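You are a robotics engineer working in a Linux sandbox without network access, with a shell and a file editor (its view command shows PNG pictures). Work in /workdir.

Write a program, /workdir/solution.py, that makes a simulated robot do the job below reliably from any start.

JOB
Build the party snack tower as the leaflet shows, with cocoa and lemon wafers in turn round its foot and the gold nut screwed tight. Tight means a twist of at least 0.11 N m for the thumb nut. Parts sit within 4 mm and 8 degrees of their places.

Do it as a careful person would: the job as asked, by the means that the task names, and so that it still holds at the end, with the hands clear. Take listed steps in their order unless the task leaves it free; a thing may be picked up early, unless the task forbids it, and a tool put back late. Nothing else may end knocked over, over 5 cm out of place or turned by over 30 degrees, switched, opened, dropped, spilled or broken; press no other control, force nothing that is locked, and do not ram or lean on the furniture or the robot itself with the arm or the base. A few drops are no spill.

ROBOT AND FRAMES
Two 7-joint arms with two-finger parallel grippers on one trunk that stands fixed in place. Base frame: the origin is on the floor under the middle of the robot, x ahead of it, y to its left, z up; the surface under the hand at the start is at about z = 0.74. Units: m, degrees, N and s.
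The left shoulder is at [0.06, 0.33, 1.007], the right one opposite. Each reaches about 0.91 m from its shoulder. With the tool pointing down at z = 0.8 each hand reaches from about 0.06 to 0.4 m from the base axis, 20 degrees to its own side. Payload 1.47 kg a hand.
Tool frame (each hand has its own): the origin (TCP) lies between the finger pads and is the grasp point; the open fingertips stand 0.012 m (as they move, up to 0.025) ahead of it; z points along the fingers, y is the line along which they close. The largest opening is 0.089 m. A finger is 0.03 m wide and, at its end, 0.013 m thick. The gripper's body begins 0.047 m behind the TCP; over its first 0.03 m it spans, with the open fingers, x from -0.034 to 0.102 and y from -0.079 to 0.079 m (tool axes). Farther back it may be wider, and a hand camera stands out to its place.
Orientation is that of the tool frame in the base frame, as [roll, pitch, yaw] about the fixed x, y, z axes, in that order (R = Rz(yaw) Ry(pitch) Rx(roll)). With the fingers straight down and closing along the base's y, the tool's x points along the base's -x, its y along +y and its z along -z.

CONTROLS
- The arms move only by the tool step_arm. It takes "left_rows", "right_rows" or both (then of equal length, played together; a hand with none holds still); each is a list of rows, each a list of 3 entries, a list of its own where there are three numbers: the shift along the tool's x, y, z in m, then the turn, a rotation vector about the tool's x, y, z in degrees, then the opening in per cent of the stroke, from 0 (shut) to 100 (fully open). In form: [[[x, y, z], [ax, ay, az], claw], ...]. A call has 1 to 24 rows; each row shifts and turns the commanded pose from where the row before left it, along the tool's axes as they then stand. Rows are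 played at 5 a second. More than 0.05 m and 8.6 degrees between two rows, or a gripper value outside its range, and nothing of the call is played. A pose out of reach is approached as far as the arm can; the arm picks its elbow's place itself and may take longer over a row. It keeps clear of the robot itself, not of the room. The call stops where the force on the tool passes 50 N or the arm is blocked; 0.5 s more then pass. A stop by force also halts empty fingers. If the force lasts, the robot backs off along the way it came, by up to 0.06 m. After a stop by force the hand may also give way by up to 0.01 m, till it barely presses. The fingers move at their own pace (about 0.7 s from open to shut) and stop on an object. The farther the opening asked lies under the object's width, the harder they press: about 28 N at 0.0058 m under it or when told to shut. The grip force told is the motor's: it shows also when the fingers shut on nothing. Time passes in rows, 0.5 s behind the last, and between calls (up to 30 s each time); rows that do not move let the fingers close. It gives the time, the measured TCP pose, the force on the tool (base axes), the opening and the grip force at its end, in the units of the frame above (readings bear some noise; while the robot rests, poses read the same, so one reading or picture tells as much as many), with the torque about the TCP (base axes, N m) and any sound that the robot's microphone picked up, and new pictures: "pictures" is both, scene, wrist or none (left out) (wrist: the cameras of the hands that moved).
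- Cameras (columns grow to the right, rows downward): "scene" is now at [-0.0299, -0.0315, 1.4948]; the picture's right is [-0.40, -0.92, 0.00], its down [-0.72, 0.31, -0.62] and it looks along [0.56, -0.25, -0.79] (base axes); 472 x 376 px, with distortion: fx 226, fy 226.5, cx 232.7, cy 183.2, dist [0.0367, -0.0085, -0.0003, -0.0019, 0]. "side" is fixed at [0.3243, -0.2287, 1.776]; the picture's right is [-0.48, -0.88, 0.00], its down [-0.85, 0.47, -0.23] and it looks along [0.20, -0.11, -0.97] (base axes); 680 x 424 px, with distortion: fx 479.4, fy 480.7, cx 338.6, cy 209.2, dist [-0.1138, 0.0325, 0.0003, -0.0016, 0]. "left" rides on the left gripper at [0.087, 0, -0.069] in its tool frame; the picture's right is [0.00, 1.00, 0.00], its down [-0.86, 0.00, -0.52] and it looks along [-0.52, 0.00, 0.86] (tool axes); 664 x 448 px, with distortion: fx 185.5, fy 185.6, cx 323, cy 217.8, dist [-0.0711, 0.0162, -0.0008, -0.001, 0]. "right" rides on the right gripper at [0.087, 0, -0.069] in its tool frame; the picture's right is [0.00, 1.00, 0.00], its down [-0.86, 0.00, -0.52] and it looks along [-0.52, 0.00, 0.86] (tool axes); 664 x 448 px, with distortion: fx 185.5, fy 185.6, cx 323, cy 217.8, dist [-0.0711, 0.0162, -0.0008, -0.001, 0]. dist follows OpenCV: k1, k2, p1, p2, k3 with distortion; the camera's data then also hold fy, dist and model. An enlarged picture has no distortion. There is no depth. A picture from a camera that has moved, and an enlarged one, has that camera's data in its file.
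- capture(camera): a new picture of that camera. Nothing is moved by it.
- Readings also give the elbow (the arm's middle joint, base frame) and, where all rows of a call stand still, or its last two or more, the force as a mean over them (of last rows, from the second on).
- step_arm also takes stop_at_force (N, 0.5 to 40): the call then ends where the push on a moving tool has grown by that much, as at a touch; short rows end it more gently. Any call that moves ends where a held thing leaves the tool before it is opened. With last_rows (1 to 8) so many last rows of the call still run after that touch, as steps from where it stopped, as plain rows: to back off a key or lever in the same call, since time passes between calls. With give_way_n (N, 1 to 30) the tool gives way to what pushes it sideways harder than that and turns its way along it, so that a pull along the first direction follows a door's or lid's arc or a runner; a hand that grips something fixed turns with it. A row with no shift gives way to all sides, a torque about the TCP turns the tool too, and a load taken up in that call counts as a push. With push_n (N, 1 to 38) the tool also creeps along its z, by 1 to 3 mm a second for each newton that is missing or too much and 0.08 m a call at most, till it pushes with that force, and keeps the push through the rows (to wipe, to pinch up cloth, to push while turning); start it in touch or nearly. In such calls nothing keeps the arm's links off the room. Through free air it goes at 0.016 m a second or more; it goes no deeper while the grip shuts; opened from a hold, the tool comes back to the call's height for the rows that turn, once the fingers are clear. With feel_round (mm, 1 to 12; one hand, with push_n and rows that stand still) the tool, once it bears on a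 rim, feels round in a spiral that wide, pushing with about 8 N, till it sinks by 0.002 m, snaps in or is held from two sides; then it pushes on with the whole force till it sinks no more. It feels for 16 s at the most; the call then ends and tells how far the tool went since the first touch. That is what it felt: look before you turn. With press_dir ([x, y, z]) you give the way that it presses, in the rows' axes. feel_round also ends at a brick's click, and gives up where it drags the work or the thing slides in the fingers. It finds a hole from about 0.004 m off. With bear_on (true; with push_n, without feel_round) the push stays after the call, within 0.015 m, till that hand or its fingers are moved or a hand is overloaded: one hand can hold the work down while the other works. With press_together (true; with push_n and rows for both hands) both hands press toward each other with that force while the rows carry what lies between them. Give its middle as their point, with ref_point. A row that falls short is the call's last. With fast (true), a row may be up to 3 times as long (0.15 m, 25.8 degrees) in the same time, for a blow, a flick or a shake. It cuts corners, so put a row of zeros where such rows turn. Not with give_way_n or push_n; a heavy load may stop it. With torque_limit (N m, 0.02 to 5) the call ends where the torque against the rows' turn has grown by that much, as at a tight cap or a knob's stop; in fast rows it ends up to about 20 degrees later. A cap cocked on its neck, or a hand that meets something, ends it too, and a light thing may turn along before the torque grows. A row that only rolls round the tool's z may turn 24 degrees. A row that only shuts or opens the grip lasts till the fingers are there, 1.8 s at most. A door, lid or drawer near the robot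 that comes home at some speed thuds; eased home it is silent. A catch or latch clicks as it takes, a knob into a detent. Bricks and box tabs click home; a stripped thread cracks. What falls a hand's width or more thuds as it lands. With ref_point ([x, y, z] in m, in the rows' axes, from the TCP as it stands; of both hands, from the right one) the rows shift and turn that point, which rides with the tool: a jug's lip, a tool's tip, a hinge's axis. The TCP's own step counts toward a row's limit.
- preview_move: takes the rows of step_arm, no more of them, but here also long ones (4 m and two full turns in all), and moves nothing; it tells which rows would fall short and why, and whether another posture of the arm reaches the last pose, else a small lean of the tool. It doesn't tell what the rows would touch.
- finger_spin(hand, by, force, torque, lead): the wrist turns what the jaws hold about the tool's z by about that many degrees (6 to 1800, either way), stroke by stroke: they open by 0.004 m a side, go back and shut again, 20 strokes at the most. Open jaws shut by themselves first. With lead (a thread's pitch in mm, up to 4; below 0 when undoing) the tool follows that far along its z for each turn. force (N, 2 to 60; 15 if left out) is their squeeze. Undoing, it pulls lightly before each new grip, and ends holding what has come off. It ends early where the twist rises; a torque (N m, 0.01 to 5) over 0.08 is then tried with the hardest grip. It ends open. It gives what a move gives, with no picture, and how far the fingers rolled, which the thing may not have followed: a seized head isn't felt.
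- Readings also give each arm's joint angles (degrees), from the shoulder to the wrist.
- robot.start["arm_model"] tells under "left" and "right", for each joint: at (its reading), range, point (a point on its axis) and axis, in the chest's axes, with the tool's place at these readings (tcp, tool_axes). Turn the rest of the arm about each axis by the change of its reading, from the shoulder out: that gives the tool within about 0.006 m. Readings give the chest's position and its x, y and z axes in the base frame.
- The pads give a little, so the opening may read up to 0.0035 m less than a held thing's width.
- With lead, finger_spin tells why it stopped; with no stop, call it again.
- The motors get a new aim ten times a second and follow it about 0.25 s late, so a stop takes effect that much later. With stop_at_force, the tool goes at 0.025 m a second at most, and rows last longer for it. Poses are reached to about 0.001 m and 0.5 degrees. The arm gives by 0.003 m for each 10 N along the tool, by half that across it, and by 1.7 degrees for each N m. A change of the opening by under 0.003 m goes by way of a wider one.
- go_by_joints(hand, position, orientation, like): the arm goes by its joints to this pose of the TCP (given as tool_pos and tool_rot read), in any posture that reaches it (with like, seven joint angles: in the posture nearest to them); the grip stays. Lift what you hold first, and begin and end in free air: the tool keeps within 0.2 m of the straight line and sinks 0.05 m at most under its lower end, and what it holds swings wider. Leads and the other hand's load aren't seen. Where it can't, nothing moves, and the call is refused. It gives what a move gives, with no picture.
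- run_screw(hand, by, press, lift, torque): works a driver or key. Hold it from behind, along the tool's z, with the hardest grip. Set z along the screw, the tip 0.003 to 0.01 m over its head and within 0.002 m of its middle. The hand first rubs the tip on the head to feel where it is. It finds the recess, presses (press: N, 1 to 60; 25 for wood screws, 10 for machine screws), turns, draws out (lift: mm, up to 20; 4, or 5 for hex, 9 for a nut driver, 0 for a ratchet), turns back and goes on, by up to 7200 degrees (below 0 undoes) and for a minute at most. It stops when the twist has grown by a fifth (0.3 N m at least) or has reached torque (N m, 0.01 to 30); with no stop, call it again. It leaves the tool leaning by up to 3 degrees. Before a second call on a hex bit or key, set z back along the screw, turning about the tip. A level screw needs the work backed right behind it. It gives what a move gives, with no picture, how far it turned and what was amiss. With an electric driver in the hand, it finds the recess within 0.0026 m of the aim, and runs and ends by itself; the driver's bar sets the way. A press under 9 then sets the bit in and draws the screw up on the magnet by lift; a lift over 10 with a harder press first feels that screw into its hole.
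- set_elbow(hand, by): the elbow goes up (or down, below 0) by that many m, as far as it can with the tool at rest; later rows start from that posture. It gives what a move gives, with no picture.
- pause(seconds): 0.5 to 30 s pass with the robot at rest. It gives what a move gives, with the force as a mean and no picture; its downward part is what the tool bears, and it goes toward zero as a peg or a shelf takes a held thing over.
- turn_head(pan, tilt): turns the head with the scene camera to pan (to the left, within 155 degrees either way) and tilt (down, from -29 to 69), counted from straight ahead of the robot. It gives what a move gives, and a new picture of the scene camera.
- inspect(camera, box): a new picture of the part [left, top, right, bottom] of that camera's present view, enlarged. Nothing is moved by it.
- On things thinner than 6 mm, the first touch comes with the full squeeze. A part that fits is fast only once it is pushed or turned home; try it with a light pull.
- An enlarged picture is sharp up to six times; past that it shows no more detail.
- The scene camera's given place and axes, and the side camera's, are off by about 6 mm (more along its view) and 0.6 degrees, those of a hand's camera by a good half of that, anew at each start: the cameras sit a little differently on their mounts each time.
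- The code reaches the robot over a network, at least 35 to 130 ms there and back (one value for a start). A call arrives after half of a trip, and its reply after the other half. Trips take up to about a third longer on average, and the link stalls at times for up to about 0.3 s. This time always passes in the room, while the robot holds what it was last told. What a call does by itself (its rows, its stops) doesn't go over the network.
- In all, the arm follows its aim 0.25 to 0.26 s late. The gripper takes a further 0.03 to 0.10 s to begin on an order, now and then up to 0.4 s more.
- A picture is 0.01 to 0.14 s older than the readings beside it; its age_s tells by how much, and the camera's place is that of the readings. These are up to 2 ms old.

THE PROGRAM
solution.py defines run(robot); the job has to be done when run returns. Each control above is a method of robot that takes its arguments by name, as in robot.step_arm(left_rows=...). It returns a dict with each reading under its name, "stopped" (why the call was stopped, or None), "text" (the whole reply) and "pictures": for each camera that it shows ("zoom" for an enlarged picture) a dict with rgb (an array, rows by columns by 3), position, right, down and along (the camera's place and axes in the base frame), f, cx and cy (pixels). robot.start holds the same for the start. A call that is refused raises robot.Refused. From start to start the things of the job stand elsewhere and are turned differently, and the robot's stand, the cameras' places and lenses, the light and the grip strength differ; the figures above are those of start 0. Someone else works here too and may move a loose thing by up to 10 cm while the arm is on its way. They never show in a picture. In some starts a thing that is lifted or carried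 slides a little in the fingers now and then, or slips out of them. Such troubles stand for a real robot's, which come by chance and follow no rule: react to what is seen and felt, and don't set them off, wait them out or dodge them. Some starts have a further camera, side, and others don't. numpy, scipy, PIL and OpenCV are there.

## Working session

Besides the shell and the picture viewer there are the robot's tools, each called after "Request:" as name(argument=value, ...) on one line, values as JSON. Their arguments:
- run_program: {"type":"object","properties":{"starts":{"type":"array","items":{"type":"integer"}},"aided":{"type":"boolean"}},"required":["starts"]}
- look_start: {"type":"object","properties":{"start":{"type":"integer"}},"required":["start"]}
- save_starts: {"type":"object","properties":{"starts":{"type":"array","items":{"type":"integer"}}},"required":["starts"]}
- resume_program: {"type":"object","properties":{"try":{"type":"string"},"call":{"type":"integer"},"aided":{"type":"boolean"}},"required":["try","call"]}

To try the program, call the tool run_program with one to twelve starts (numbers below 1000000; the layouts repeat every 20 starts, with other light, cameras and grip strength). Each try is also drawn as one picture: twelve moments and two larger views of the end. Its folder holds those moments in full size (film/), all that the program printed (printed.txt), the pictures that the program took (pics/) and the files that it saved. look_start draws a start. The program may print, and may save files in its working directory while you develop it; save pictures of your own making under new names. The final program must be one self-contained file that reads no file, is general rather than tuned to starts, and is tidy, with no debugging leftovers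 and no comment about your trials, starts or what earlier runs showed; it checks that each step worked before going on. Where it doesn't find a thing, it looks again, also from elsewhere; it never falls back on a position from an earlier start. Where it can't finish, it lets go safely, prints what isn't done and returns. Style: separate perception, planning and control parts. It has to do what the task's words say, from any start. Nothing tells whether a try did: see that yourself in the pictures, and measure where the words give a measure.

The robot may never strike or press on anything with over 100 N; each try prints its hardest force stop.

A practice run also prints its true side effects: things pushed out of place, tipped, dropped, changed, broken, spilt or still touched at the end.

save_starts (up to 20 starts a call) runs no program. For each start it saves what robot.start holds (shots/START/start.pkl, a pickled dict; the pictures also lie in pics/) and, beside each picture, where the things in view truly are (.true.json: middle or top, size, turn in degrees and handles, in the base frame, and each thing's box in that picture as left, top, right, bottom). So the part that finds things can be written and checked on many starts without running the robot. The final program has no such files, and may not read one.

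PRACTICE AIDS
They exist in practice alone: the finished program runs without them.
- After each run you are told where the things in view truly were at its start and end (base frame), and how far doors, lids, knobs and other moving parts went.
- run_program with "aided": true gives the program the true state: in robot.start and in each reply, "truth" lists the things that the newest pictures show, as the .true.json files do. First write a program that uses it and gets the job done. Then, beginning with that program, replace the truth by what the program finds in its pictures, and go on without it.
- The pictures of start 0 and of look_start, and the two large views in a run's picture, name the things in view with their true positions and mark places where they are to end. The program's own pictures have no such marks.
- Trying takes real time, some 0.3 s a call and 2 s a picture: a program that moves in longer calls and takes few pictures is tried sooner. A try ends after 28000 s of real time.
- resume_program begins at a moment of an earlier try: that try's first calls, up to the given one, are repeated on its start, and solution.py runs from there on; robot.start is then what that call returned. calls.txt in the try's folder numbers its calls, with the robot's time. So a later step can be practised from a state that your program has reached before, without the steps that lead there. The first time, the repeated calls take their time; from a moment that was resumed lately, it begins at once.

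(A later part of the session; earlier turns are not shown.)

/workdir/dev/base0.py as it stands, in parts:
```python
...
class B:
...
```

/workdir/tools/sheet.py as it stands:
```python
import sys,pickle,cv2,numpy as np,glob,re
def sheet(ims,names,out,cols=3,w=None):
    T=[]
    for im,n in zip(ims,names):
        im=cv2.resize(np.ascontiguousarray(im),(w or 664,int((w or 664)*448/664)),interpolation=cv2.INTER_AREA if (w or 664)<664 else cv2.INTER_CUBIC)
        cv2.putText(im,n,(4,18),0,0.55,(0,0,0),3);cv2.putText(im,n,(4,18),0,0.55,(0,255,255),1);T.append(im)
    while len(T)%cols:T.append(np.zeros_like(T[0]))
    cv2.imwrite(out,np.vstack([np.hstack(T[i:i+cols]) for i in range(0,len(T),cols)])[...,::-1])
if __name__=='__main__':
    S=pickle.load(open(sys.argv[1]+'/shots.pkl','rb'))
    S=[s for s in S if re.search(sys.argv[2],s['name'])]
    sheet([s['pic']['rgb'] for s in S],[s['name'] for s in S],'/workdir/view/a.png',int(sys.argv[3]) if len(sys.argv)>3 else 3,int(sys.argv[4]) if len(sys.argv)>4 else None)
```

```bash
cd /workdir; cut -c1-330 $(ls -d runs/* | tail -1)/printed.txt | head -70;  python3 tools/sheet.py $(ls -d runs/* | tail -1) 'gx|gy|own_25|own_50|post|holder_30|star_30|nut_0'
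```

```text
['stopped', 'text', 'time', 'left_tool_pos', 'left_tool_rot', 'left_wrist_force', 'left_ft_torque', 'left_opening', 'left_finger_force', 'left_joint angles', 'left_elbow', 'right_tool_pos', 'right_tool_rot', 'right_wrist_force', 'right_ft_torque', 'right_opening', 'right_finger_force', 'right_joint angles', 'right_elbow', 'chest
goto left dt 2.1 ik [  24.2  -31.6   -0.   132.3    0.    79.3 -155.8] 0.0000 got [24.5, -31.8, -0.2, 132.4, -0.2, 79.3, -155.8] err [-0.2  0.5  0.2] [ 0.1 -0.1 -0.1] None fk [-0.1 -0.3  0.1]
.04, 0.01]
right_opening: 0.0887
right_finger_force: 0.1
right_joint angles: [-53.5, -26.4, 15.4, 126.3, 6.9, 79.4, 139.0]
right_elbow: [0.022, -0.2515, 1.2934]
chest position: [-0.0, 0.0001, 1.0072]
chest axes: [[1.0, 0.0001, 0.0], [-0.0001, 1.0, 0.0], [0.0, 0.0, 1.0]]
head pan, tilt: [-23.5, 52.0]
goto right dt 2.3 ik [  4.4 -16.3  -0.  128.2  -0.   68.   94.4] 0.0000 got [2.1, -16.1, 2.1, 128.1, 0.6, 68.1, 93.8] err [ 0.   0.6 -0.4] [-0.1  0.1  0.2] None fk [ 0.3 -0.2  0.2]
right t 5.2 err [-0.4 -0.9  0.8] [-0.   0.   0.1] [2.0, -16.3, 2.1, 128.1, 0.6, 68.2, 93.7] F [-0.3, 0.1, 0.6] open 0.0887
right t 6.0 err [ 0.7  0.4 -0.7] [ 0.   0.1 -0.4] [2.0, -16.1, 2.2, 128.1, 0.6, 68.0, 94.3] F [0.6, 0.4, 0.5] open 0.0887
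right t 6.9 err [0.5 0.6 0.6] [-0.   0.1  0.1] [2.1, -16.1, 2.2, 128.0, 0.6, 68.2, 93.9] F [0.3, 0.3, 0.2] open 0.0887
right t 8.1 err [1.2 0.6 1.4] [0. 0. 0.] [1.8, -9.8, 2.7, 139.0, 0.5, 50.8, 94.0] F [-1.1, -0.6, 0.1] open 0.0887
right t 8.9 err [-0.5  0.2 -0.3] [ 0.  -0.1  0. ] [1.7, -10.0, 2.6, 139.6, 0.6, 50.4, 93.9] F [-0.2, -1.0, -0.8] open 0.0887
right t 9.7 err [ 0.3 -0.5 -0.4] [ 0.  -0.1  0.1] [1.7, -9.9, 2.6, 139.4, 0.5, 50.3, 93.9] F [-0.7, 0.2, 1.0] open 0.0887
right t 11.1 err [-0.4 -2.2  0.8] [ 0.  -0.2  0.1] [1.3, -16.5, 2.5, 128.3, 0.7, 68.0, 93.4] F [-0.2, -0.3, 1.2] open 0.0887
right t 11.9 err [ 0.2  1.4 -0.9] [ 0.  -0.1  0.1] [1.5, -16.2, 2.8, 128.3, 0.8, 67.8, 93.8] F [0.0, -0.4, 0.1] open 0.0887
right t 14.9 err [ 0.  -1.2  0.5] [ 0.2  0.4 -0.3] [7.4, 4.2, 1.6, 106.3, 0.1, 69.8, 9.3] F [0.0, 0.0, -0.7] open 0.0887
right t 15.9 err [0.1 0.7 0.1] [ 0.  -0.1  0.1] [7.6, 3.9, 1.8, 106.8, -0.2, 69.1, 9.4] F [0.4, -0.5, -0.2] open 0.0887
right t 19.0 err [-0.5 -1.7 -1. ] [ 0.1 -0.3  0.1] [-3.4, -10.3, -19.2, 122.1, -3.4, 67.4, -111.1] F [0.6, 0.1, 0.5] open 0.0887
right t 19.8 err [ 0.3 -0.2 -0.3] [-0.2  0.4 -0. ] [-3.3, -9.8, -18.8, 121.5, -3.7, 68.2, -110.5] F [-0.1, 0.5, -0.4] open 0.0887
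goto right dt 1.6 ik [  13.7    0.7   -0.   127.8   -0.    51.5 -106.3] 0.0000 got [14.2, 0.8, -0.5, 127.7, 0.1, 51.7, -106.2] err [-0.4  0.4  0. ] [ 0.04  0.14 -0.2 ] None fk [-0.1  0.  -0.2]
goto right dt 2.2 ik [  9.4  -1.6   0.  132.4  11.3  43.3 -58.4] 0.0000 got [11.7, -1.4, -2.2, 132.2, 11.0, 43.6, -57.8] err [0.2 0.2 0. ] [-0.12  0.19 -0.38] None fk [-0.4  0.3 -0.3]
goto right dt 2.5 ik [ 10.2   9.8   0.  105.8  -0.   64.4  10.2] 0.0000 got [13.8, 9.9, -3.9, 105.7, 0.7, 64.4, 9.9] err [0.1 0.4 0.2] [-0.   0.  -0.2] None fk [ 0.3 -0.3  0.1]
goto right dt 2.8 ik [ 22.   -0.7   0.  131.5 -26.4  49.5  99.4] 0.0000 got [24.1, -0.8, -2.0, 131.6, -26.7, 49.4, 99.6] err [0.2 0.3 0.3] [-0.08 -0.26  0.07] None fk [-0.5  0.4 -0.5]
goto right dt 1.9 ik [ 12.1   2.1   0.  126.2  -0.   51.7 132.1] 0.0000 got [18.5, 2.1, -6.5, 126.2, 0.3, 51.7, 131.9] err [ 0.2 -0.4 -0.1] [ 0.04 -0.14 -0.1 ] None fk [-0.2  0.1  0. ]
goto right dt 1.8 ik [ 29.1   6.8   0.  101.9 -25.9  87.3 124.1] 0.0000 got [27.9, 6.8, 1.2, 101.9, -26.0, 87.4, 124.0] err [-0.3 -0.5 -0.3] [0.1  0.17 0.  ] None fk [ 0.2 -0.2 -0.1]
dict_keys(['stopped', 'text', '4.14 times; it has an f, cx and cy of its own', 'truth', 'pictures'])
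    {'name': 'tower base', 'centre': [0.504, -0.238, 0.757], 'size': [0.17, 0.17, 0.034], 'yaw': -87.0, 'tilt': 0, 'foot_top_z': [0.74, 0.774]}
    {'name': 'six-sided post', 'centre': [0.69, -0.485, 0.831], 'size': [0.028, 0.024, 0.173], 'yaw': -90.0, 'tilt': 0, 'foot_top_z': [0.745, 0.918]}
    {'name': 'upper tier', 'centre': [0.674, -0.372, 0.753], 'size': [0.128, 0.126, 0.026], 'yaw': -90.0, 'tilt': 0, 'foot_top_z': [0.74, 0.766]}
    {'name': 'large gold collar', 'centre': [0.479, -0.045, 0.757], 'size': [0.153, 0.153, 0.034], 'yaw': -82.0, 'tilt': 0, 'foot_top_z': [0.74, 0.774]}
goto right dt 2.0 ik [-8.2  3.  -0.  99.8 -0.  77.2 81.9] 0.0000 got [5.6, 3.2, -14.1, 99.7, 0.6, 77.4, 81.2] err [-0.4 -0.1 -0.1] [-0.2  0.2  0.2] None fk [ 0.2  0.3 -0.4]
goto right dt 2.5 ik [-32.7   8.6  -0.  108.5  33.7  53.2  99. ] 0.0000 got [-30.6, 8.6, -2.1, 108.4, 34.0, 53.5, 98.8] err [ 0.2  1.2 -0.4] [0.02 0.13 0.25] None fk [0.4 0.1 1. ]
    {'name': 'tower base', 'centre': [0.504, -0.238, 0.757], 'size': [0.17, 0.17, 0.034], 'yaw': -87.0, 'tilt': 0, 'foot_top_z': [0.74, 0.774]}
    {'name': 'six-sided post', 'centre': [0.69, -0.485, 0.831], 'size': [0.028, 0.024, 0.173], 'yaw': -90.0, 'tilt': 0, 'foot_top_z': [0.745, 0.918]}
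    {'name': 'upper tier', 'centre': [0.674, -0.372, 0.753], 'size': [0.128, 0.126, 0.026], 'yaw': -90.0, 'tilt': 0, 'foot_top_z': [0.74, 0.766]}
    {'name': 'large gold collar', 'centre': [0.479, -0.045, 0.757], 'size': [0.153, 0.153, 0.034], 'yaw': -82.0, 'tilt': 0, 'foot_top_z': [0.74, 0.774]}
goto right dt 3.4 ik [-26.   42.8   0.   45.3  10.   92.8  84.4] 0.0000 got [-25.6, 42.9, -0.7, 45.1, 10.3, 93.0, 84.5] err [-0.4  0.   0.6] [-0.09  0.03 -0.1 ] None fk [ 0.5  0.1 -0. ]
    {'name': 'tower base', 'centre': [0.504, -0.238, 0.757], 'size': [0.17, 0.17, 0.034], 'yaw': -87.0, 'tilt': 0, 'foot_top_z': [0.74, 0.774]}
    {'name': 'six-sided post', 'centre': [0.69, -0.485, 0.831], 'size': [0.028, 0.024, 0.173], 'yaw': -90.0, 'tilt': 0, 'foot_top_z': [0.745, 0.918]}
    {'name': 'upper tier', 'centre': [0.674, -0.372, 0.753], 'size': [0.128, 0.126, 0.026], 'yaw': -90.0, 'tilt': 0, 'foot_top_z': [0.74, 0.766]}
    {'name': 'large gold collar', 'centre': [0.479, -0.045, 0.757], 'size': [0.153, 0.153, 0.034], 'yaw': -82.0, 'tilt': 0, 'foot_top_z': [0.74, 0.774]}
goto right dt 5.1 ik [  -0.3   17.9    0.    89.7  -20.5   66.6 -103.1] 0.0000 got [-1.0, 18.0, 0.9, 89.4, -20.7, 66.9, -102.9] err [-0.  -0.2 -0.1] [-0.03  0.09 -0.03] None fk [0.3 0.7 0.7]
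    {'name': 'tower base', 'centre': [0.504, -0.238, 0.757], 'size': [0.17, 0.17, 0.034], 'yaw': -87.0, 'tilt': 0, 'foot_top_z': [0.74, 0.774]}
    {'name': 'six-sided post', 'centre': [0.69, -0.485, 0.831], 'size': [0.028, 0.024, 0.173], 'yaw': -90.0, 'tilt': 0, 'foot_top_z': [0.745, 0.918]}
    {'name': 'upper tier', 'centre': [0.674, -0.372, 0.753], 'size': [0.128, 0.126, 0.026], 'yaw': -90.0, 'tilt': 0, 'foot_top_z': [0.74, 0.766]}
    {'name': 'large gold collar', 'centre': [0.479, -0.045, 0.757], 'size': [0.153, 0.153, 0.034], 'yaw': -82.0, 'tilt': 0, 'foot_top_z': [0.74, 0.774]}
goto right dt 2.8 ik [   3.5    2.2    0.   100.8   -0.    77.1 -126.5] 0.0000 got [-3.0, 2.2, 6.7, 100.7, -0.5, 77.1, -126.2] err [ 0.  -0.1 -0.2] [-0.14  0.01 -0.  ] None fk [ 0.1 -0.1  0.6]
goto right dt 2.4 ik [  18.8   12.5   -0.   130.3  -47.7   12.6 -116.6] 0.0000 got [15.7, 12.6, 3.2, 130.0, -49.3, 13.4, -115.6] err [-0.3 -0.4 -0.3] [-0.26 -0.    0.15] None fk [ 0.3 -0.1 -0.2]
    {'name': 'tower base', 'centre': [0.504, -0.238, 0.757], 'size': [0.17, 0.17, 0.034], 'yaw': -87.0, 'tilt': 0, 'foot_top_z': [0.74, 0.774]}
    {'name': 'six-sided post', 'centre': [0.69, -0.485, 0.831], 'size': [0.028, 0.024, 0.173], 'yaw': -90.0, 'tilt': 0, 'foot_top_z': [0.745, 0.918]}
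    {'name': 'upper tier', 'centre': [0.674, -0.372, 0.753], 'size': [0.128, 0.126, 0.026], 'yaw': -90.0, 'tilt': 0, 'foot_top_z': [0.74, 0.766]}
    {'name': 'large gold collar', 'centre': [0.479, -0.045, 0.757], 'size': [0.153, 0.153, 0.034], 'yaw': -82.0, 'tilt': 0, 'foot_top_z': [0.74, 0.774]}
    {'name': 'tower base', 'centre': [0.504, -0.238, 0.757], 'size': [0.17, 0.17, 0.034], 'yaw': -87.0, 'tilt': 0, 'foot_top_z': [0.74, 0.774]}
    {'name': 'six-sided post', 'centre': [0.69, -0.485, 0.831], 'size': [0.028, 0.024, 0.173], 'yaw': -90.0, 'tilt': 0, 'foot_top_z': [0.745, 0.918]}
    {'name': 'upper tier', 'centre': [0.674, -0.372, 0.753], 'size': [0.128, 0.126, 0.026], 'yaw': -90.0, 'tilt': 0, 'foot_top_z': [0.74, 0.766]}
    {'name': 'large gold collar', 'centre': [0.479, -0.045, 0.757], 'size': [0.153, 0.153, 0.034], 'yaw': -82.0, 'tilt': 0, 'foot_top_z': [0.74, 0.774]}
goto right dt 6.0 ik [ 10.4  25.6  -0.   97.6   9.8  50.7 124.6] 0.0000 got [12.1, 25.8, -1.9, 97.3, 10.6, 51.0, 124.3] err [ 0.1 -0.  -0.6] [-0.17  0.1  -0.1 ] None fk [ 0.3 -0.   0.4]
    {'name': 'tower base', 'centre': [0.504, -0.238, 0.757], 'size': [0.17, 0.17, 0.034], 'yaw': -87.0, 'tilt': 0, 'foot_top_z': [0.74, 0.774]}
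    {'name': 'six-sided post', 'centre': [0.69, -0.485, 0.831], 'size': [0.028, 0.024, 0.173], 'yaw': -90.0, 'tilt': 0, 'foot_top_z': [0.745, 0.918]}
    {'name': 'upper tier', 'centre': [0.674, -0.372, 0.753], 'size': [0.128, 0.126, 0.026], 'yaw': -90.0, 'tilt': 0, 'foot_top_z': [0.74, 0.766]}
    {'name': 'large gold collar', 'centre': [0.479, -0.045, 0.757], 'size': [0.153, 0.153, 0.034], 'yaw': -82.0, 'tilt': 0, 'foot_top_z': [0.74, 0.774]}
    {'name': 'tower base', 'centre': [0.504, -0.238, 0.757], 'size': [0.17, 0.17, 0.034], 'yaw': -87.0, 'tilt': 0, 'foot_top_z': [0.74, 0.774]}
    {'name': 'six-sided post', 'centre': [0.69, -0.485, 0.831], 'size': [0.028, 0.024, 0.173], 'yaw': -90.0, 'tilt': 0, 'foot_top_z': [0.745, 0.918]}
    {'name': 'upper tier', 'centre': [0.674, -0.372, 0.753], 'size': [0.128, 0.126, 0.026], 'yaw': -90.0, 'tilt': 0, 'foot_top_z': [0.74, 0.766]}
    {'name': 'large gold collar', 'centre': [0.479, -0.045, 0.757], 'size': [0.153, 0.153, 0.034], 'yaw': -82.0, 'tilt': 0, 'foot_top_z': [0.74, 0.774]}
goto right dt 6.1 ik [  24.1   26.7   -0.    95.8  -10.3   52.1 -119.9] 0.0000 got [24.6, 26.8, -0.6, 95.8, -9.8, 51.8, -120.2] err [ 0.8 -0.  -0.7] [ 0.17 -0.1  -0.07] None fk [-0.3  0.4 -0.2]
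```

View /workdir/view/a.png

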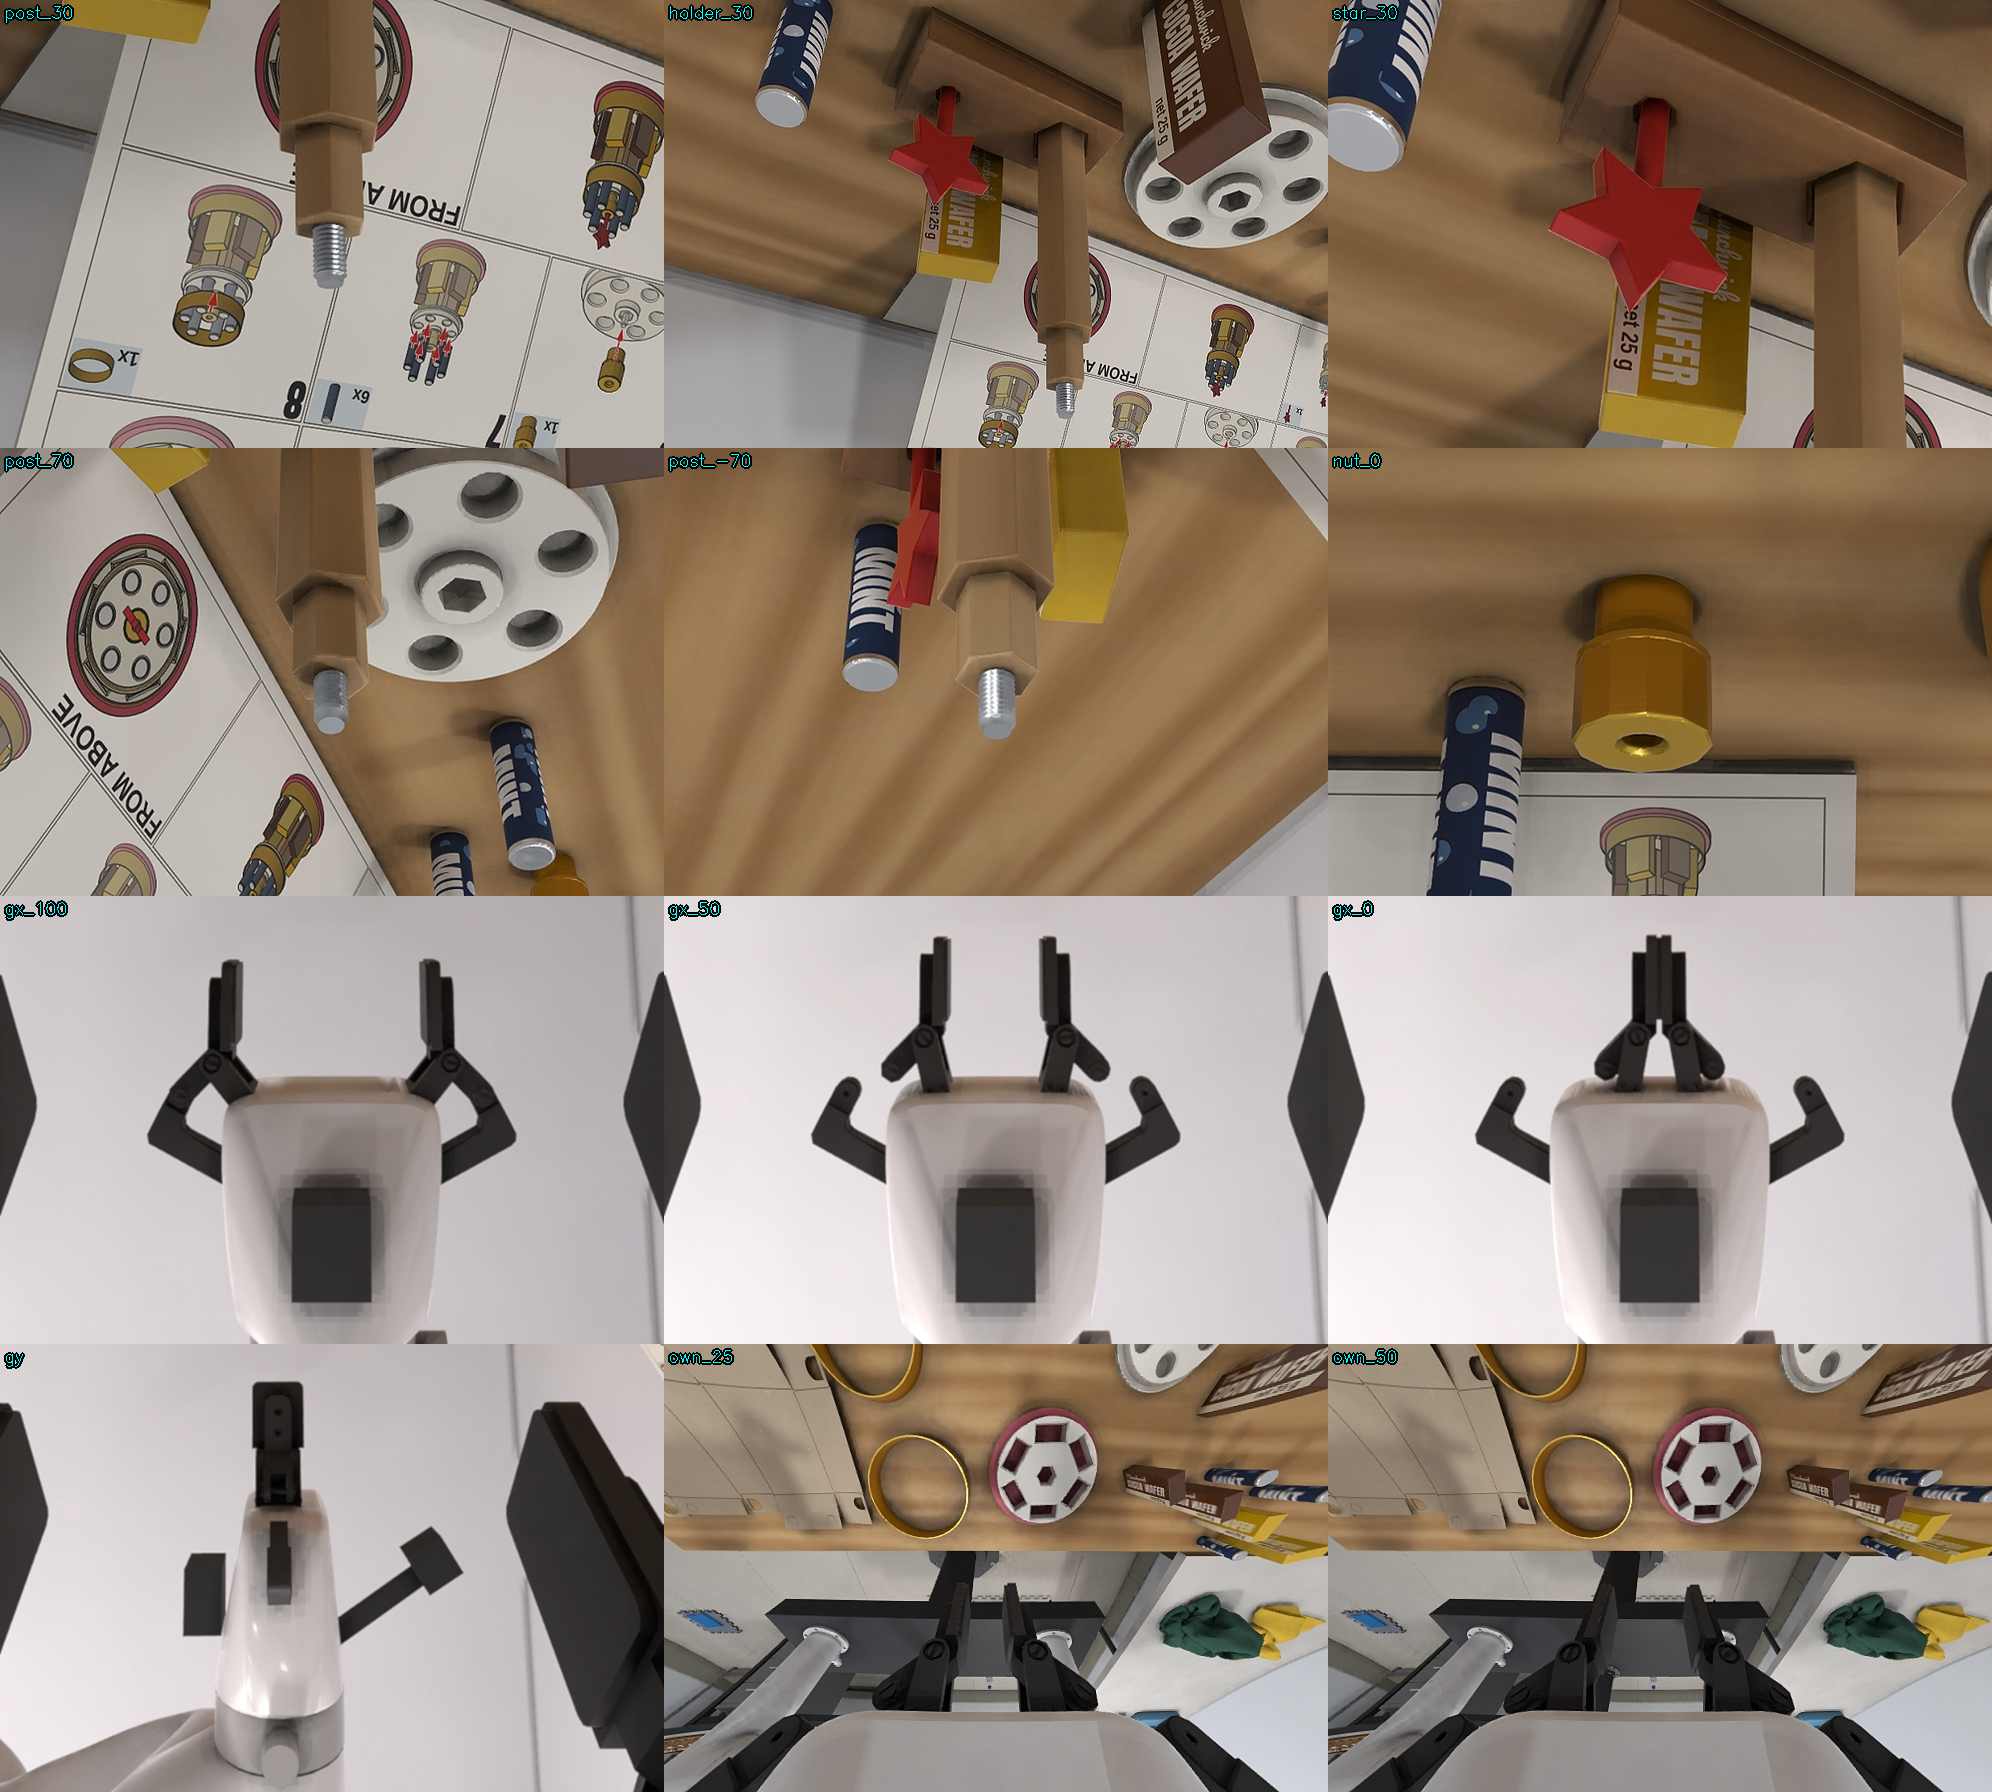

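```bash
cd /workdir; cat > tools/meas.py <<'E'
import pickle,numpy as np,cv2,sys
from scipy.spatial.transform import Rotation as Rot
from scipy.optimize import least_squares
def load(run): return {s['name']:s for s in pickle.load(open(f'/workdir/runs/{run}/shots.pkl','rb'))}
def cam(pic,cal):
    R=np.array([pic['right'],pic['down'],pic['along']]).T
    u,_,v=np.linalg.svd(R);R=u@v
    return np.array(pic['position'])+R@cal[:3],R@Rot.from_rotvec(cal[3:6]).as_matrix()
def proj(pic,cal,P):
    C,R=cam(pic,cal);c=(P-C)@R
    o=cal[6] if len(cal)>6 else 0
    return np.c_[pic['f']*c[:,0]/c[:,2]+pic['cx']+o,pic['f']*c[:,1]/c[:,2]+pic['cy']+o]
def poly(V,step=0.002,closed=True):
    P=[];T=[];V=np.array(V,float)
    for a,b in zip(V,np.roll(V,-1,0)) if closed else zip(V[:-1],V[1:]):
        n=step if step>=1 else 8
        for t in np.linspace(.15,.85,int(n)):P.append(a+(b-a)*t);T.append((b-a)/np.linalg.norm(b-a))
    return np.array(P),np.array(T)
def circ(r,z,c=(0,0),n=72):
    a=np.arange(n)*2*np.pi/n
    return np.c_[c[0]+r*np.cos(a),c[1]+r*np.sin(a),np.full(n,z)],np.c_[-np.sin(a),np.cos(a),0*a]
def ngon(af,z,n=6,ph=0):
    a=np.radians(ph)+np.arange(n)*2*np.pi/n;r=af/2/np.cos(np.pi/n)
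    return np.c_[r*np.cos(a),r*np.sin(a),np.full(n,z)]
def RZ(a):return Rot.from_euler('z',a).as_matrix()
def search(img,uv,n,rng):
    s=np.arange(-rng-1.5,rng+1.51,.5);t=np.c_[-n[:,1],n[:,0]]
    pr=0
    for k in(-2,-1,0,1,2):
        q=(uv[:,None]+s[None,:,None]*n[:,None]+k*t[:,None]).astype(np.float32)
        pr=pr+cv2.remap(img,q[...,0],q[...,1],cv2.INTER_LINEAR)/5
    g=np.linalg.norm(pr[:,2:]-pr[:,:-2],axis=2);s=s[1:-1]
    pk=(g[:,1:-1]>=g[:,2:])&(g[:,1:-1]>g[:,:-2])
    sc=np.where(pk,g[:,1:-1]*np.exp(-.5*(s[1:-1]/(rng*.7))**2),0);i=sc.argmax(1)+1;r=np.arange(len(i))
    a,b,c=g[r,i-1],g[r,i],g[r,i+1]
    return s[i]+.25*(a-c)/np.minimum(a-2*b+c,-1e-6),np.where(sc.max(1)>0,b,0)
def fit(shots,model,par,free,rngs=(12,6,3,2,2),show=None,ming=5):
    # par: dict; includes x,y,z,yaw and c0..c6 per hand prefix
    par=dict(par)
    def calof(p,h):return np.array([p.get(h[0]+str(i),0) for i in range(7)])
    def geo(p,s):
        C,_=cam(s['pic'],calof(p,s['hand']));R=RZ(p['yaw'])@Rot.from_rotvec([p.get('tx',0),p.get('ty',0),0]).as_matrix();o=np.array([p['x'],p['y'],p['z']])
        P,T,V=model(p,R.T@(C-o));return P@R.T+o,T@R.T,V
    for rng in rngs:
        obs=[]
        for s in shots:
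            P,T,V=geo(par,s);c=calof(par,s['hand']);uv=proj(s['pic'],c,P);d=proj(s['pic'],c,P+T*1e-4)-uv;d/=np.linalg.norm(d,axis=1)[:,None];n=np.c_[d[:,1],-d[:,0]]
            img=cv2.GaussianBlur(s['pic']['rgb'].astype(np.float32),(0,0),.7)
            o,g=search(img,uv,n,rng);ok=V&(g>ming)&(uv[:,0]>3)&(uv[:,0]<660)&(uv[:,1]>3)&(uv[:,1]<444)
            obs.append((ok,uv+o[:,None]*n,n))
        def res(x,split=False):
            p=dict(par);p.update(zip(free,x));r=[]
            for s,(ok,m,n) in zip(shots,obs):
                r.append(((proj(s['pic'],calof(p,s['hand']),geo(p,s)[0])-m)*n).sum(1)[ok])
            return r if split else np.concatenate(r)
        x0=np.array([par.get(k,0) for k in free],float)
        sol=least_squares(res,x0,loss='cauchy',f_scale=max(.4,rng/6),x_scale=[1 if k in('l6','r6') else 1e-3 for k in free],diff_step=None,max_nfev=12)
        par.update(zip(free,sol.x))
    print({k:round(float(par[k])*(1000 if k not in('yaw','tx','ty','r3','r4','r5','l3','l4','l5','r6','l6') else (1 if k[1]=='6' else 57.296)),2) for k in free})
    print('med res',[round(float(np.median(abs(r))),2) for r in res(sol.x,True)])
    if show:
        from sheet import sheet
        ims=[]
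        for s in shots:
            P,T,V=geo(par,s);uv=proj(s['pic'],calof(par,s['hand']),P[V]);im=cv2.resize(s['pic']['rgb'],None,fx=1.5,fy=1.5,interpolation=cv2.INTER_CUBIC)
            for u in uv:cv2.circle(im,(int((u[0]*1.5+.25)*16),int((u[1]*1.5+.25)*16)),16,(0,255,0),-1,cv2.LINE_AA,4)
            ims.append(im)
        sheet(ims[:show],[s['name'] for s in shots],'/workdir/view/a.png',2,996)
    return par
def pack(L):
    return np.vstack([l[0] for l in L]),np.vstack([l[1] for l in L]),np.concatenate([l[2] if len(l)>2 else np.ones(len(l[0]),bool) for l in L])
def facing(P,T,C):
    return (np.cross(T,[0,0,1])*(C-P)).sum(1)/np.linalg.norm(C-P,axis=1)
def base(p,C):
    L=[circ(p['rw'],p['h'])]
    P,T=circ(p['rp'],p['hp']);s=(p['h']-p['hp'])/(C[2]-p['hp']);L.append((P,T,np.linalg.norm((P+(C-P)*s)[:,:2],axis=1)>p['rw']+.002))
    P,T=circ(p['rw'],p['hp']);L.append((P,T,facing(P,T,C)>.1))
    for k in range(6):
        R=RZ(k*np.pi/3+np.pi/2);Ck=R.T@C
        def rect(e,z):
            a,b=p['pa']/2+e,p['pb']/2+e
            return poly([[p['pr']+i*a,j*b,z] for i,j in((1,-1),(1,1),(-1,1),(-1,-1))])
        P,T=rect(p['ch'],p['h']);L.append((P@R.T,T@R.T))
        P,T=rect(0,p['h']-p['cd']);L.append((P@R.T,T@R.T,facing(P,T,Ck)>0.02))
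        P,T=rect(0,p['hb']);Q=P+(Ck-P)*(p['h']-p['cd']-p['hb'])/(Ck[2]-p['hb'])
        L.append((P@R.T,T@R.T,(abs(Q[:,0]-p['pr'])<p['pa']/2-.001)&(abs(Q[:,1])<p['pb']/2-.001)))
    L.append(poly(ngon(p['sa']+2*p['ch2'],p['h'])))
    P,T=poly(ngon(p['sa'],p['h']-p['cd']));L.append((P,T,facing(P,T,C)>0.02))
    return pack(L)
if __name__=='__main__':
    A=load('004_start0');B=load('005_start0')
    S=[B[k] for k in B if k.startswith('base')]+[A[k] for k in('base_top2','base_top_z','base_0','base_70','base_-70')]
    p=dict(x=.504,y=-.238,z=.74,yaw=np.radians(-87),h=.034,hp=.012,hb=.012,rw=.0725,rp=.085,pr=.052,pa=.0215,pb=.0415,ch=.0015,ch2=.0015,cd=.002,sa=.025)
    cal=['r%d'%i for i in range(6)]
    p=fit(S,base,p,['x','y','yaw']+cal,(16,10))
    p=fit(S,base,p,['x','y','z','yaw']+cal+['hp','hb','rw','rp','pr','pa','pb','sa'],(8,5,3))
    p=fit(S,base,p,['x','y','z','yaw']+cal+['r6','hp','hb','rw','rp','pr','pa','pb','sa','ch','ch2','cd'],(2,2,1.5),show=4)
    pickle.dump(p,open('/workdir/view/cal0.pkl','wb'))
E
cd tools; time python3 meas.py
```

```text
{'x': 503.86, 'y': -238.11, 'yaw': -87.44, 'r0': 0.96, 'r1': -0.55, 'r2': 2.79, 'r3': -0.49, 'r4': -0.1, 'r5': -0.25}
med res [2.94, 2.47, 1.78, 3.26, 2.34, 3.52, 3.55, 4.26, 1.75, 1.69, 2.03]
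{'x': 503.99, 'y': -238.1, 'z': 737.53, 'yaw': -87.68, 'r0': 0.85, 'r1': -1.24, 'r2': 3.8, 'r3': -0.6, 'r4': -0.1, 'r5': -0.03, 'hp': 14.75, 'hb': 17.36, 'rw': 72.91, 'rp': 84.09, 'pr': 53.7, 'pa': 18.54, 'pb': 38.4, 'sa': 21.63}
med res [0.79, 0.36, 0.38, 0.46, 0.34, 0.31, 0.21, 0.45, 0.76, 0.46, 0.39]
{'x': 503.98, 'y': -238.11, 'z': 737.7, 'yaw': -87.6, 'r0': 0.74, 'r1': -1.35, 'r2': 3.88, 'r3': -0.59, 'r4': -0.1, 'r5': -0.11, 'r6': -0.41, 'hp': 14.67, 'hb': 14.13, 'rw': 72.87, 'rp': 84.04, 'pr': 53.68, 'pa': 21.49, 'pb': 41.37, 'sa': 24.57, 'ch': -0.04, 'ch2': -0.01, 'cd': 0.02}
med res [0.77, 0.25, 0.18, 0.28, 0.15, 0.19, 0.08, 0.23, 0.59, 0.27, 0.22]
real	5m6.505s
user	4m40.070s
sys	0m0.928s
```

View /workdir/view/a.png

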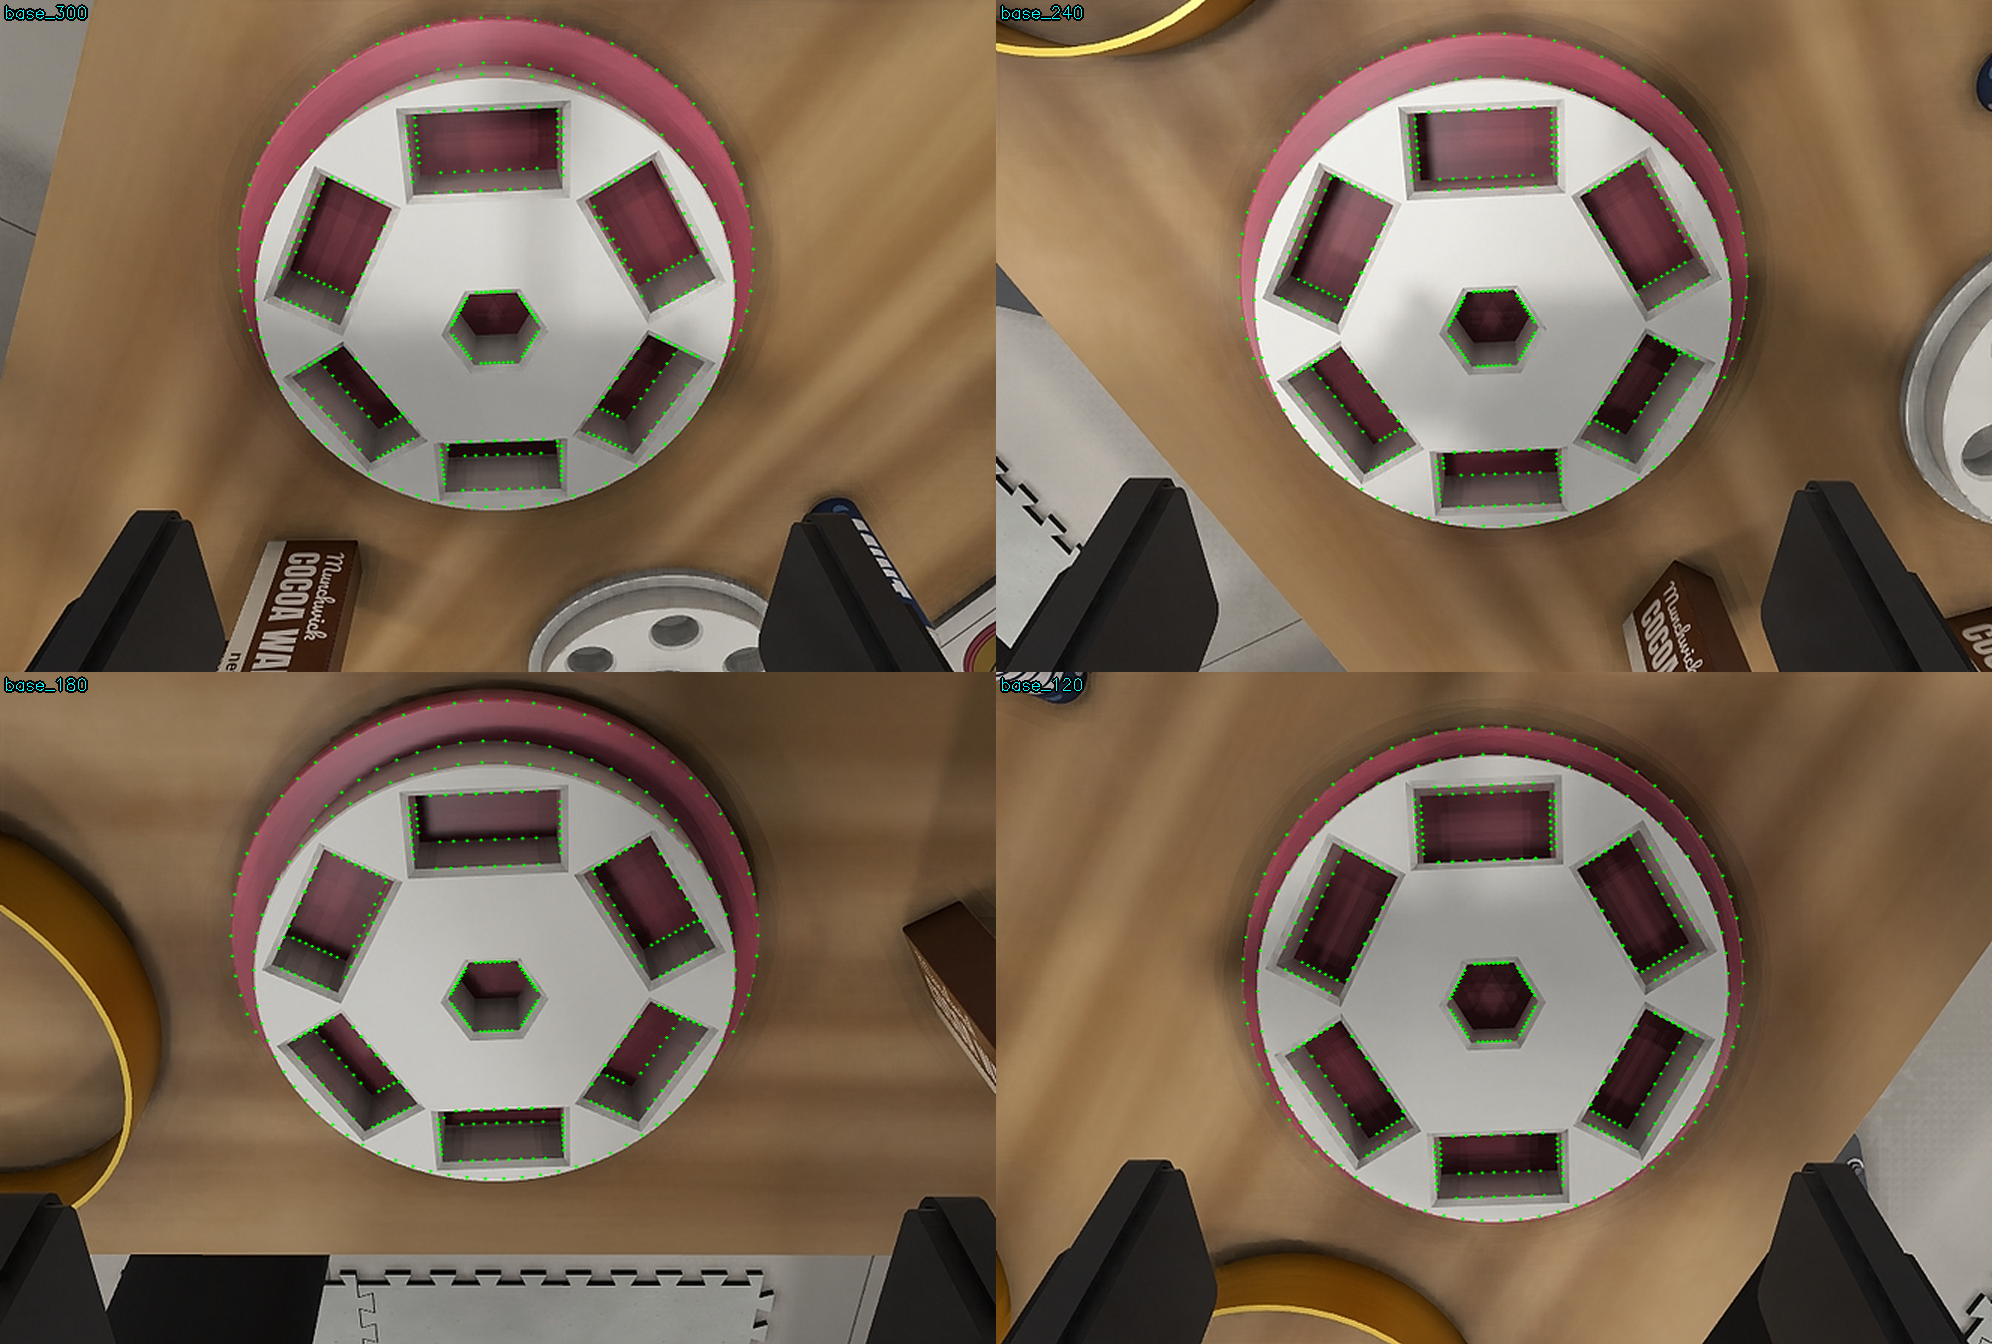

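```bash
cd /workdir/tools; python3 - <<'E'
s=open('meas.py').read()
a=s.index('def poly(');b=s.index('def circ(')
s=s[:a]+'''def poly(V,n=8,closed=True):
    V=np.array(V,float);D=np.roll(V,-1,0)-V
    if not closed:V,D=V[:-1],D[:-1]
    t=np.linspace(.15,.85,n)
    return (V[:,None]+D[:,None]*t[None,:,None]).reshape(-1,3),np.repeat(D/np.linalg.norm(D,axis=1)[:,None],n,0)
'''+s[b:]
s=s.replace("def RZ(a):return Rot.from_euler('z',a).as_matrix()","def RZ(a):return np.array([[np.cos(a),-np.sin(a),0],[np.sin(a),np.cos(a),0],[0,0,1]])")
s=s.replace("return (np.cross(T,[0,0,1])*(C-P)).sum(1)/np.linalg.norm(C-P,axis=1)","D=C-P;return (T[:,1]*D[:,0]-T[:,0]*D[:,1])/np.sqrt((D*D).sum(1))")
a=s.index("        sol=least_squares");b=s.index("    print({k:round")
s=s[:a]+'''        r0=res(x0);J=np.array([(res(x0+1e-5*e)-r0)/1e-5 for e in np.eye(len(x0))]).T;dx=0*x0
        for it in range(15):
            w=1/(1+((r0+J@dx)/max(.4,rng/6))**2);dx=-np.linalg.solve(J.T@(J*w[:,None])+np.diag([1e-2 if k[1:]=='6' else 1e4 for k in free]),J.T@(w*r0))
        xs=x0+dx;par.update(zip(free,xs))
'''+s[b:].replace('sol.x','xs')
a=s.index("    p=fit(S,base,p,['x','y','yaw']+cal")
s=s[:a]+'''    p=pickle.load(open('/workdir/view/cal0.pkl','rb'));p.update(z=.74,hp=.012,hb=.012,ch=.002,ch2=.002,cd=.0025,rw=.073,rp=.085)
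    p=fit(S,base,p,['x','y','yaw']+cal+['r6','hp','hb','rw','rp','pr','pa','pb','sa','ch','ch2','cd'],(3,2,2,2,1.5))
    p=fit(S,base,p,['x','y','z','yaw']+cal+['r6','hp','hb','rw','rp','pr','pa','pb','sa','ch','ch2','cd'],(2,1.5,1.5),show=2)
    pickle.dump(p,open('/workdir/view/cal1.pkl','wb'))
'''
open('meas.py','w').write(s)
E
export OMP_NUM_THREADS=1 OPENBLAS_NUM_THREADS=1; time python3 meas.py
```

```text
{'x': 504.01, 'y': -238.13, 'yaw': -87.52, 'r0': 0.72, 'r1': -1.23, 'r2': 3.78, 'r3': -0.57, 'r4': -0.12, 'r5': -0.19, 'r6': -0.6, 'hp': 11.74, 'hb': 12.06, 'rw': 72.29, 'rp': 84.23, 'pr': 53.65, 'pa': 21.48, 'pb': 41.35, 'sa': 24.54, 'ch': 1.93, 'ch2': 2.0, 'cd': 2.12}
med res [0.63, 0.22, 0.21, 0.35, 0.17, 0.22, 0.09, 0.17, 0.62, 0.27, 0.36]
{'x': 503.98, 'y': -238.12, 'z': 739.59, 'yaw': -87.6, 'r0': 0.73, 'r1': -1.43, 'r2': 3.76, 'r3': -0.6, 'r4': -0.11, 'r5': -0.11, 'r6': -0.47, 'hp': 12.05, 'hb': 12.21, 'rw': 72.42, 'rp': 84.27, 'pr': 53.72, 'pa': 21.5, 'pb': 41.4, 'sa': 24.58, 'ch': 1.96, 'ch2': 2.01, 'cd': 1.92}
med res [0.7, 0.23, 0.17, 0.25, 0.14, 0.18, 0.08, 0.23, 0.57, 0.34, 0.23]
real	0m12.967s
user	0m12.056s
sys	0m0.428s
```

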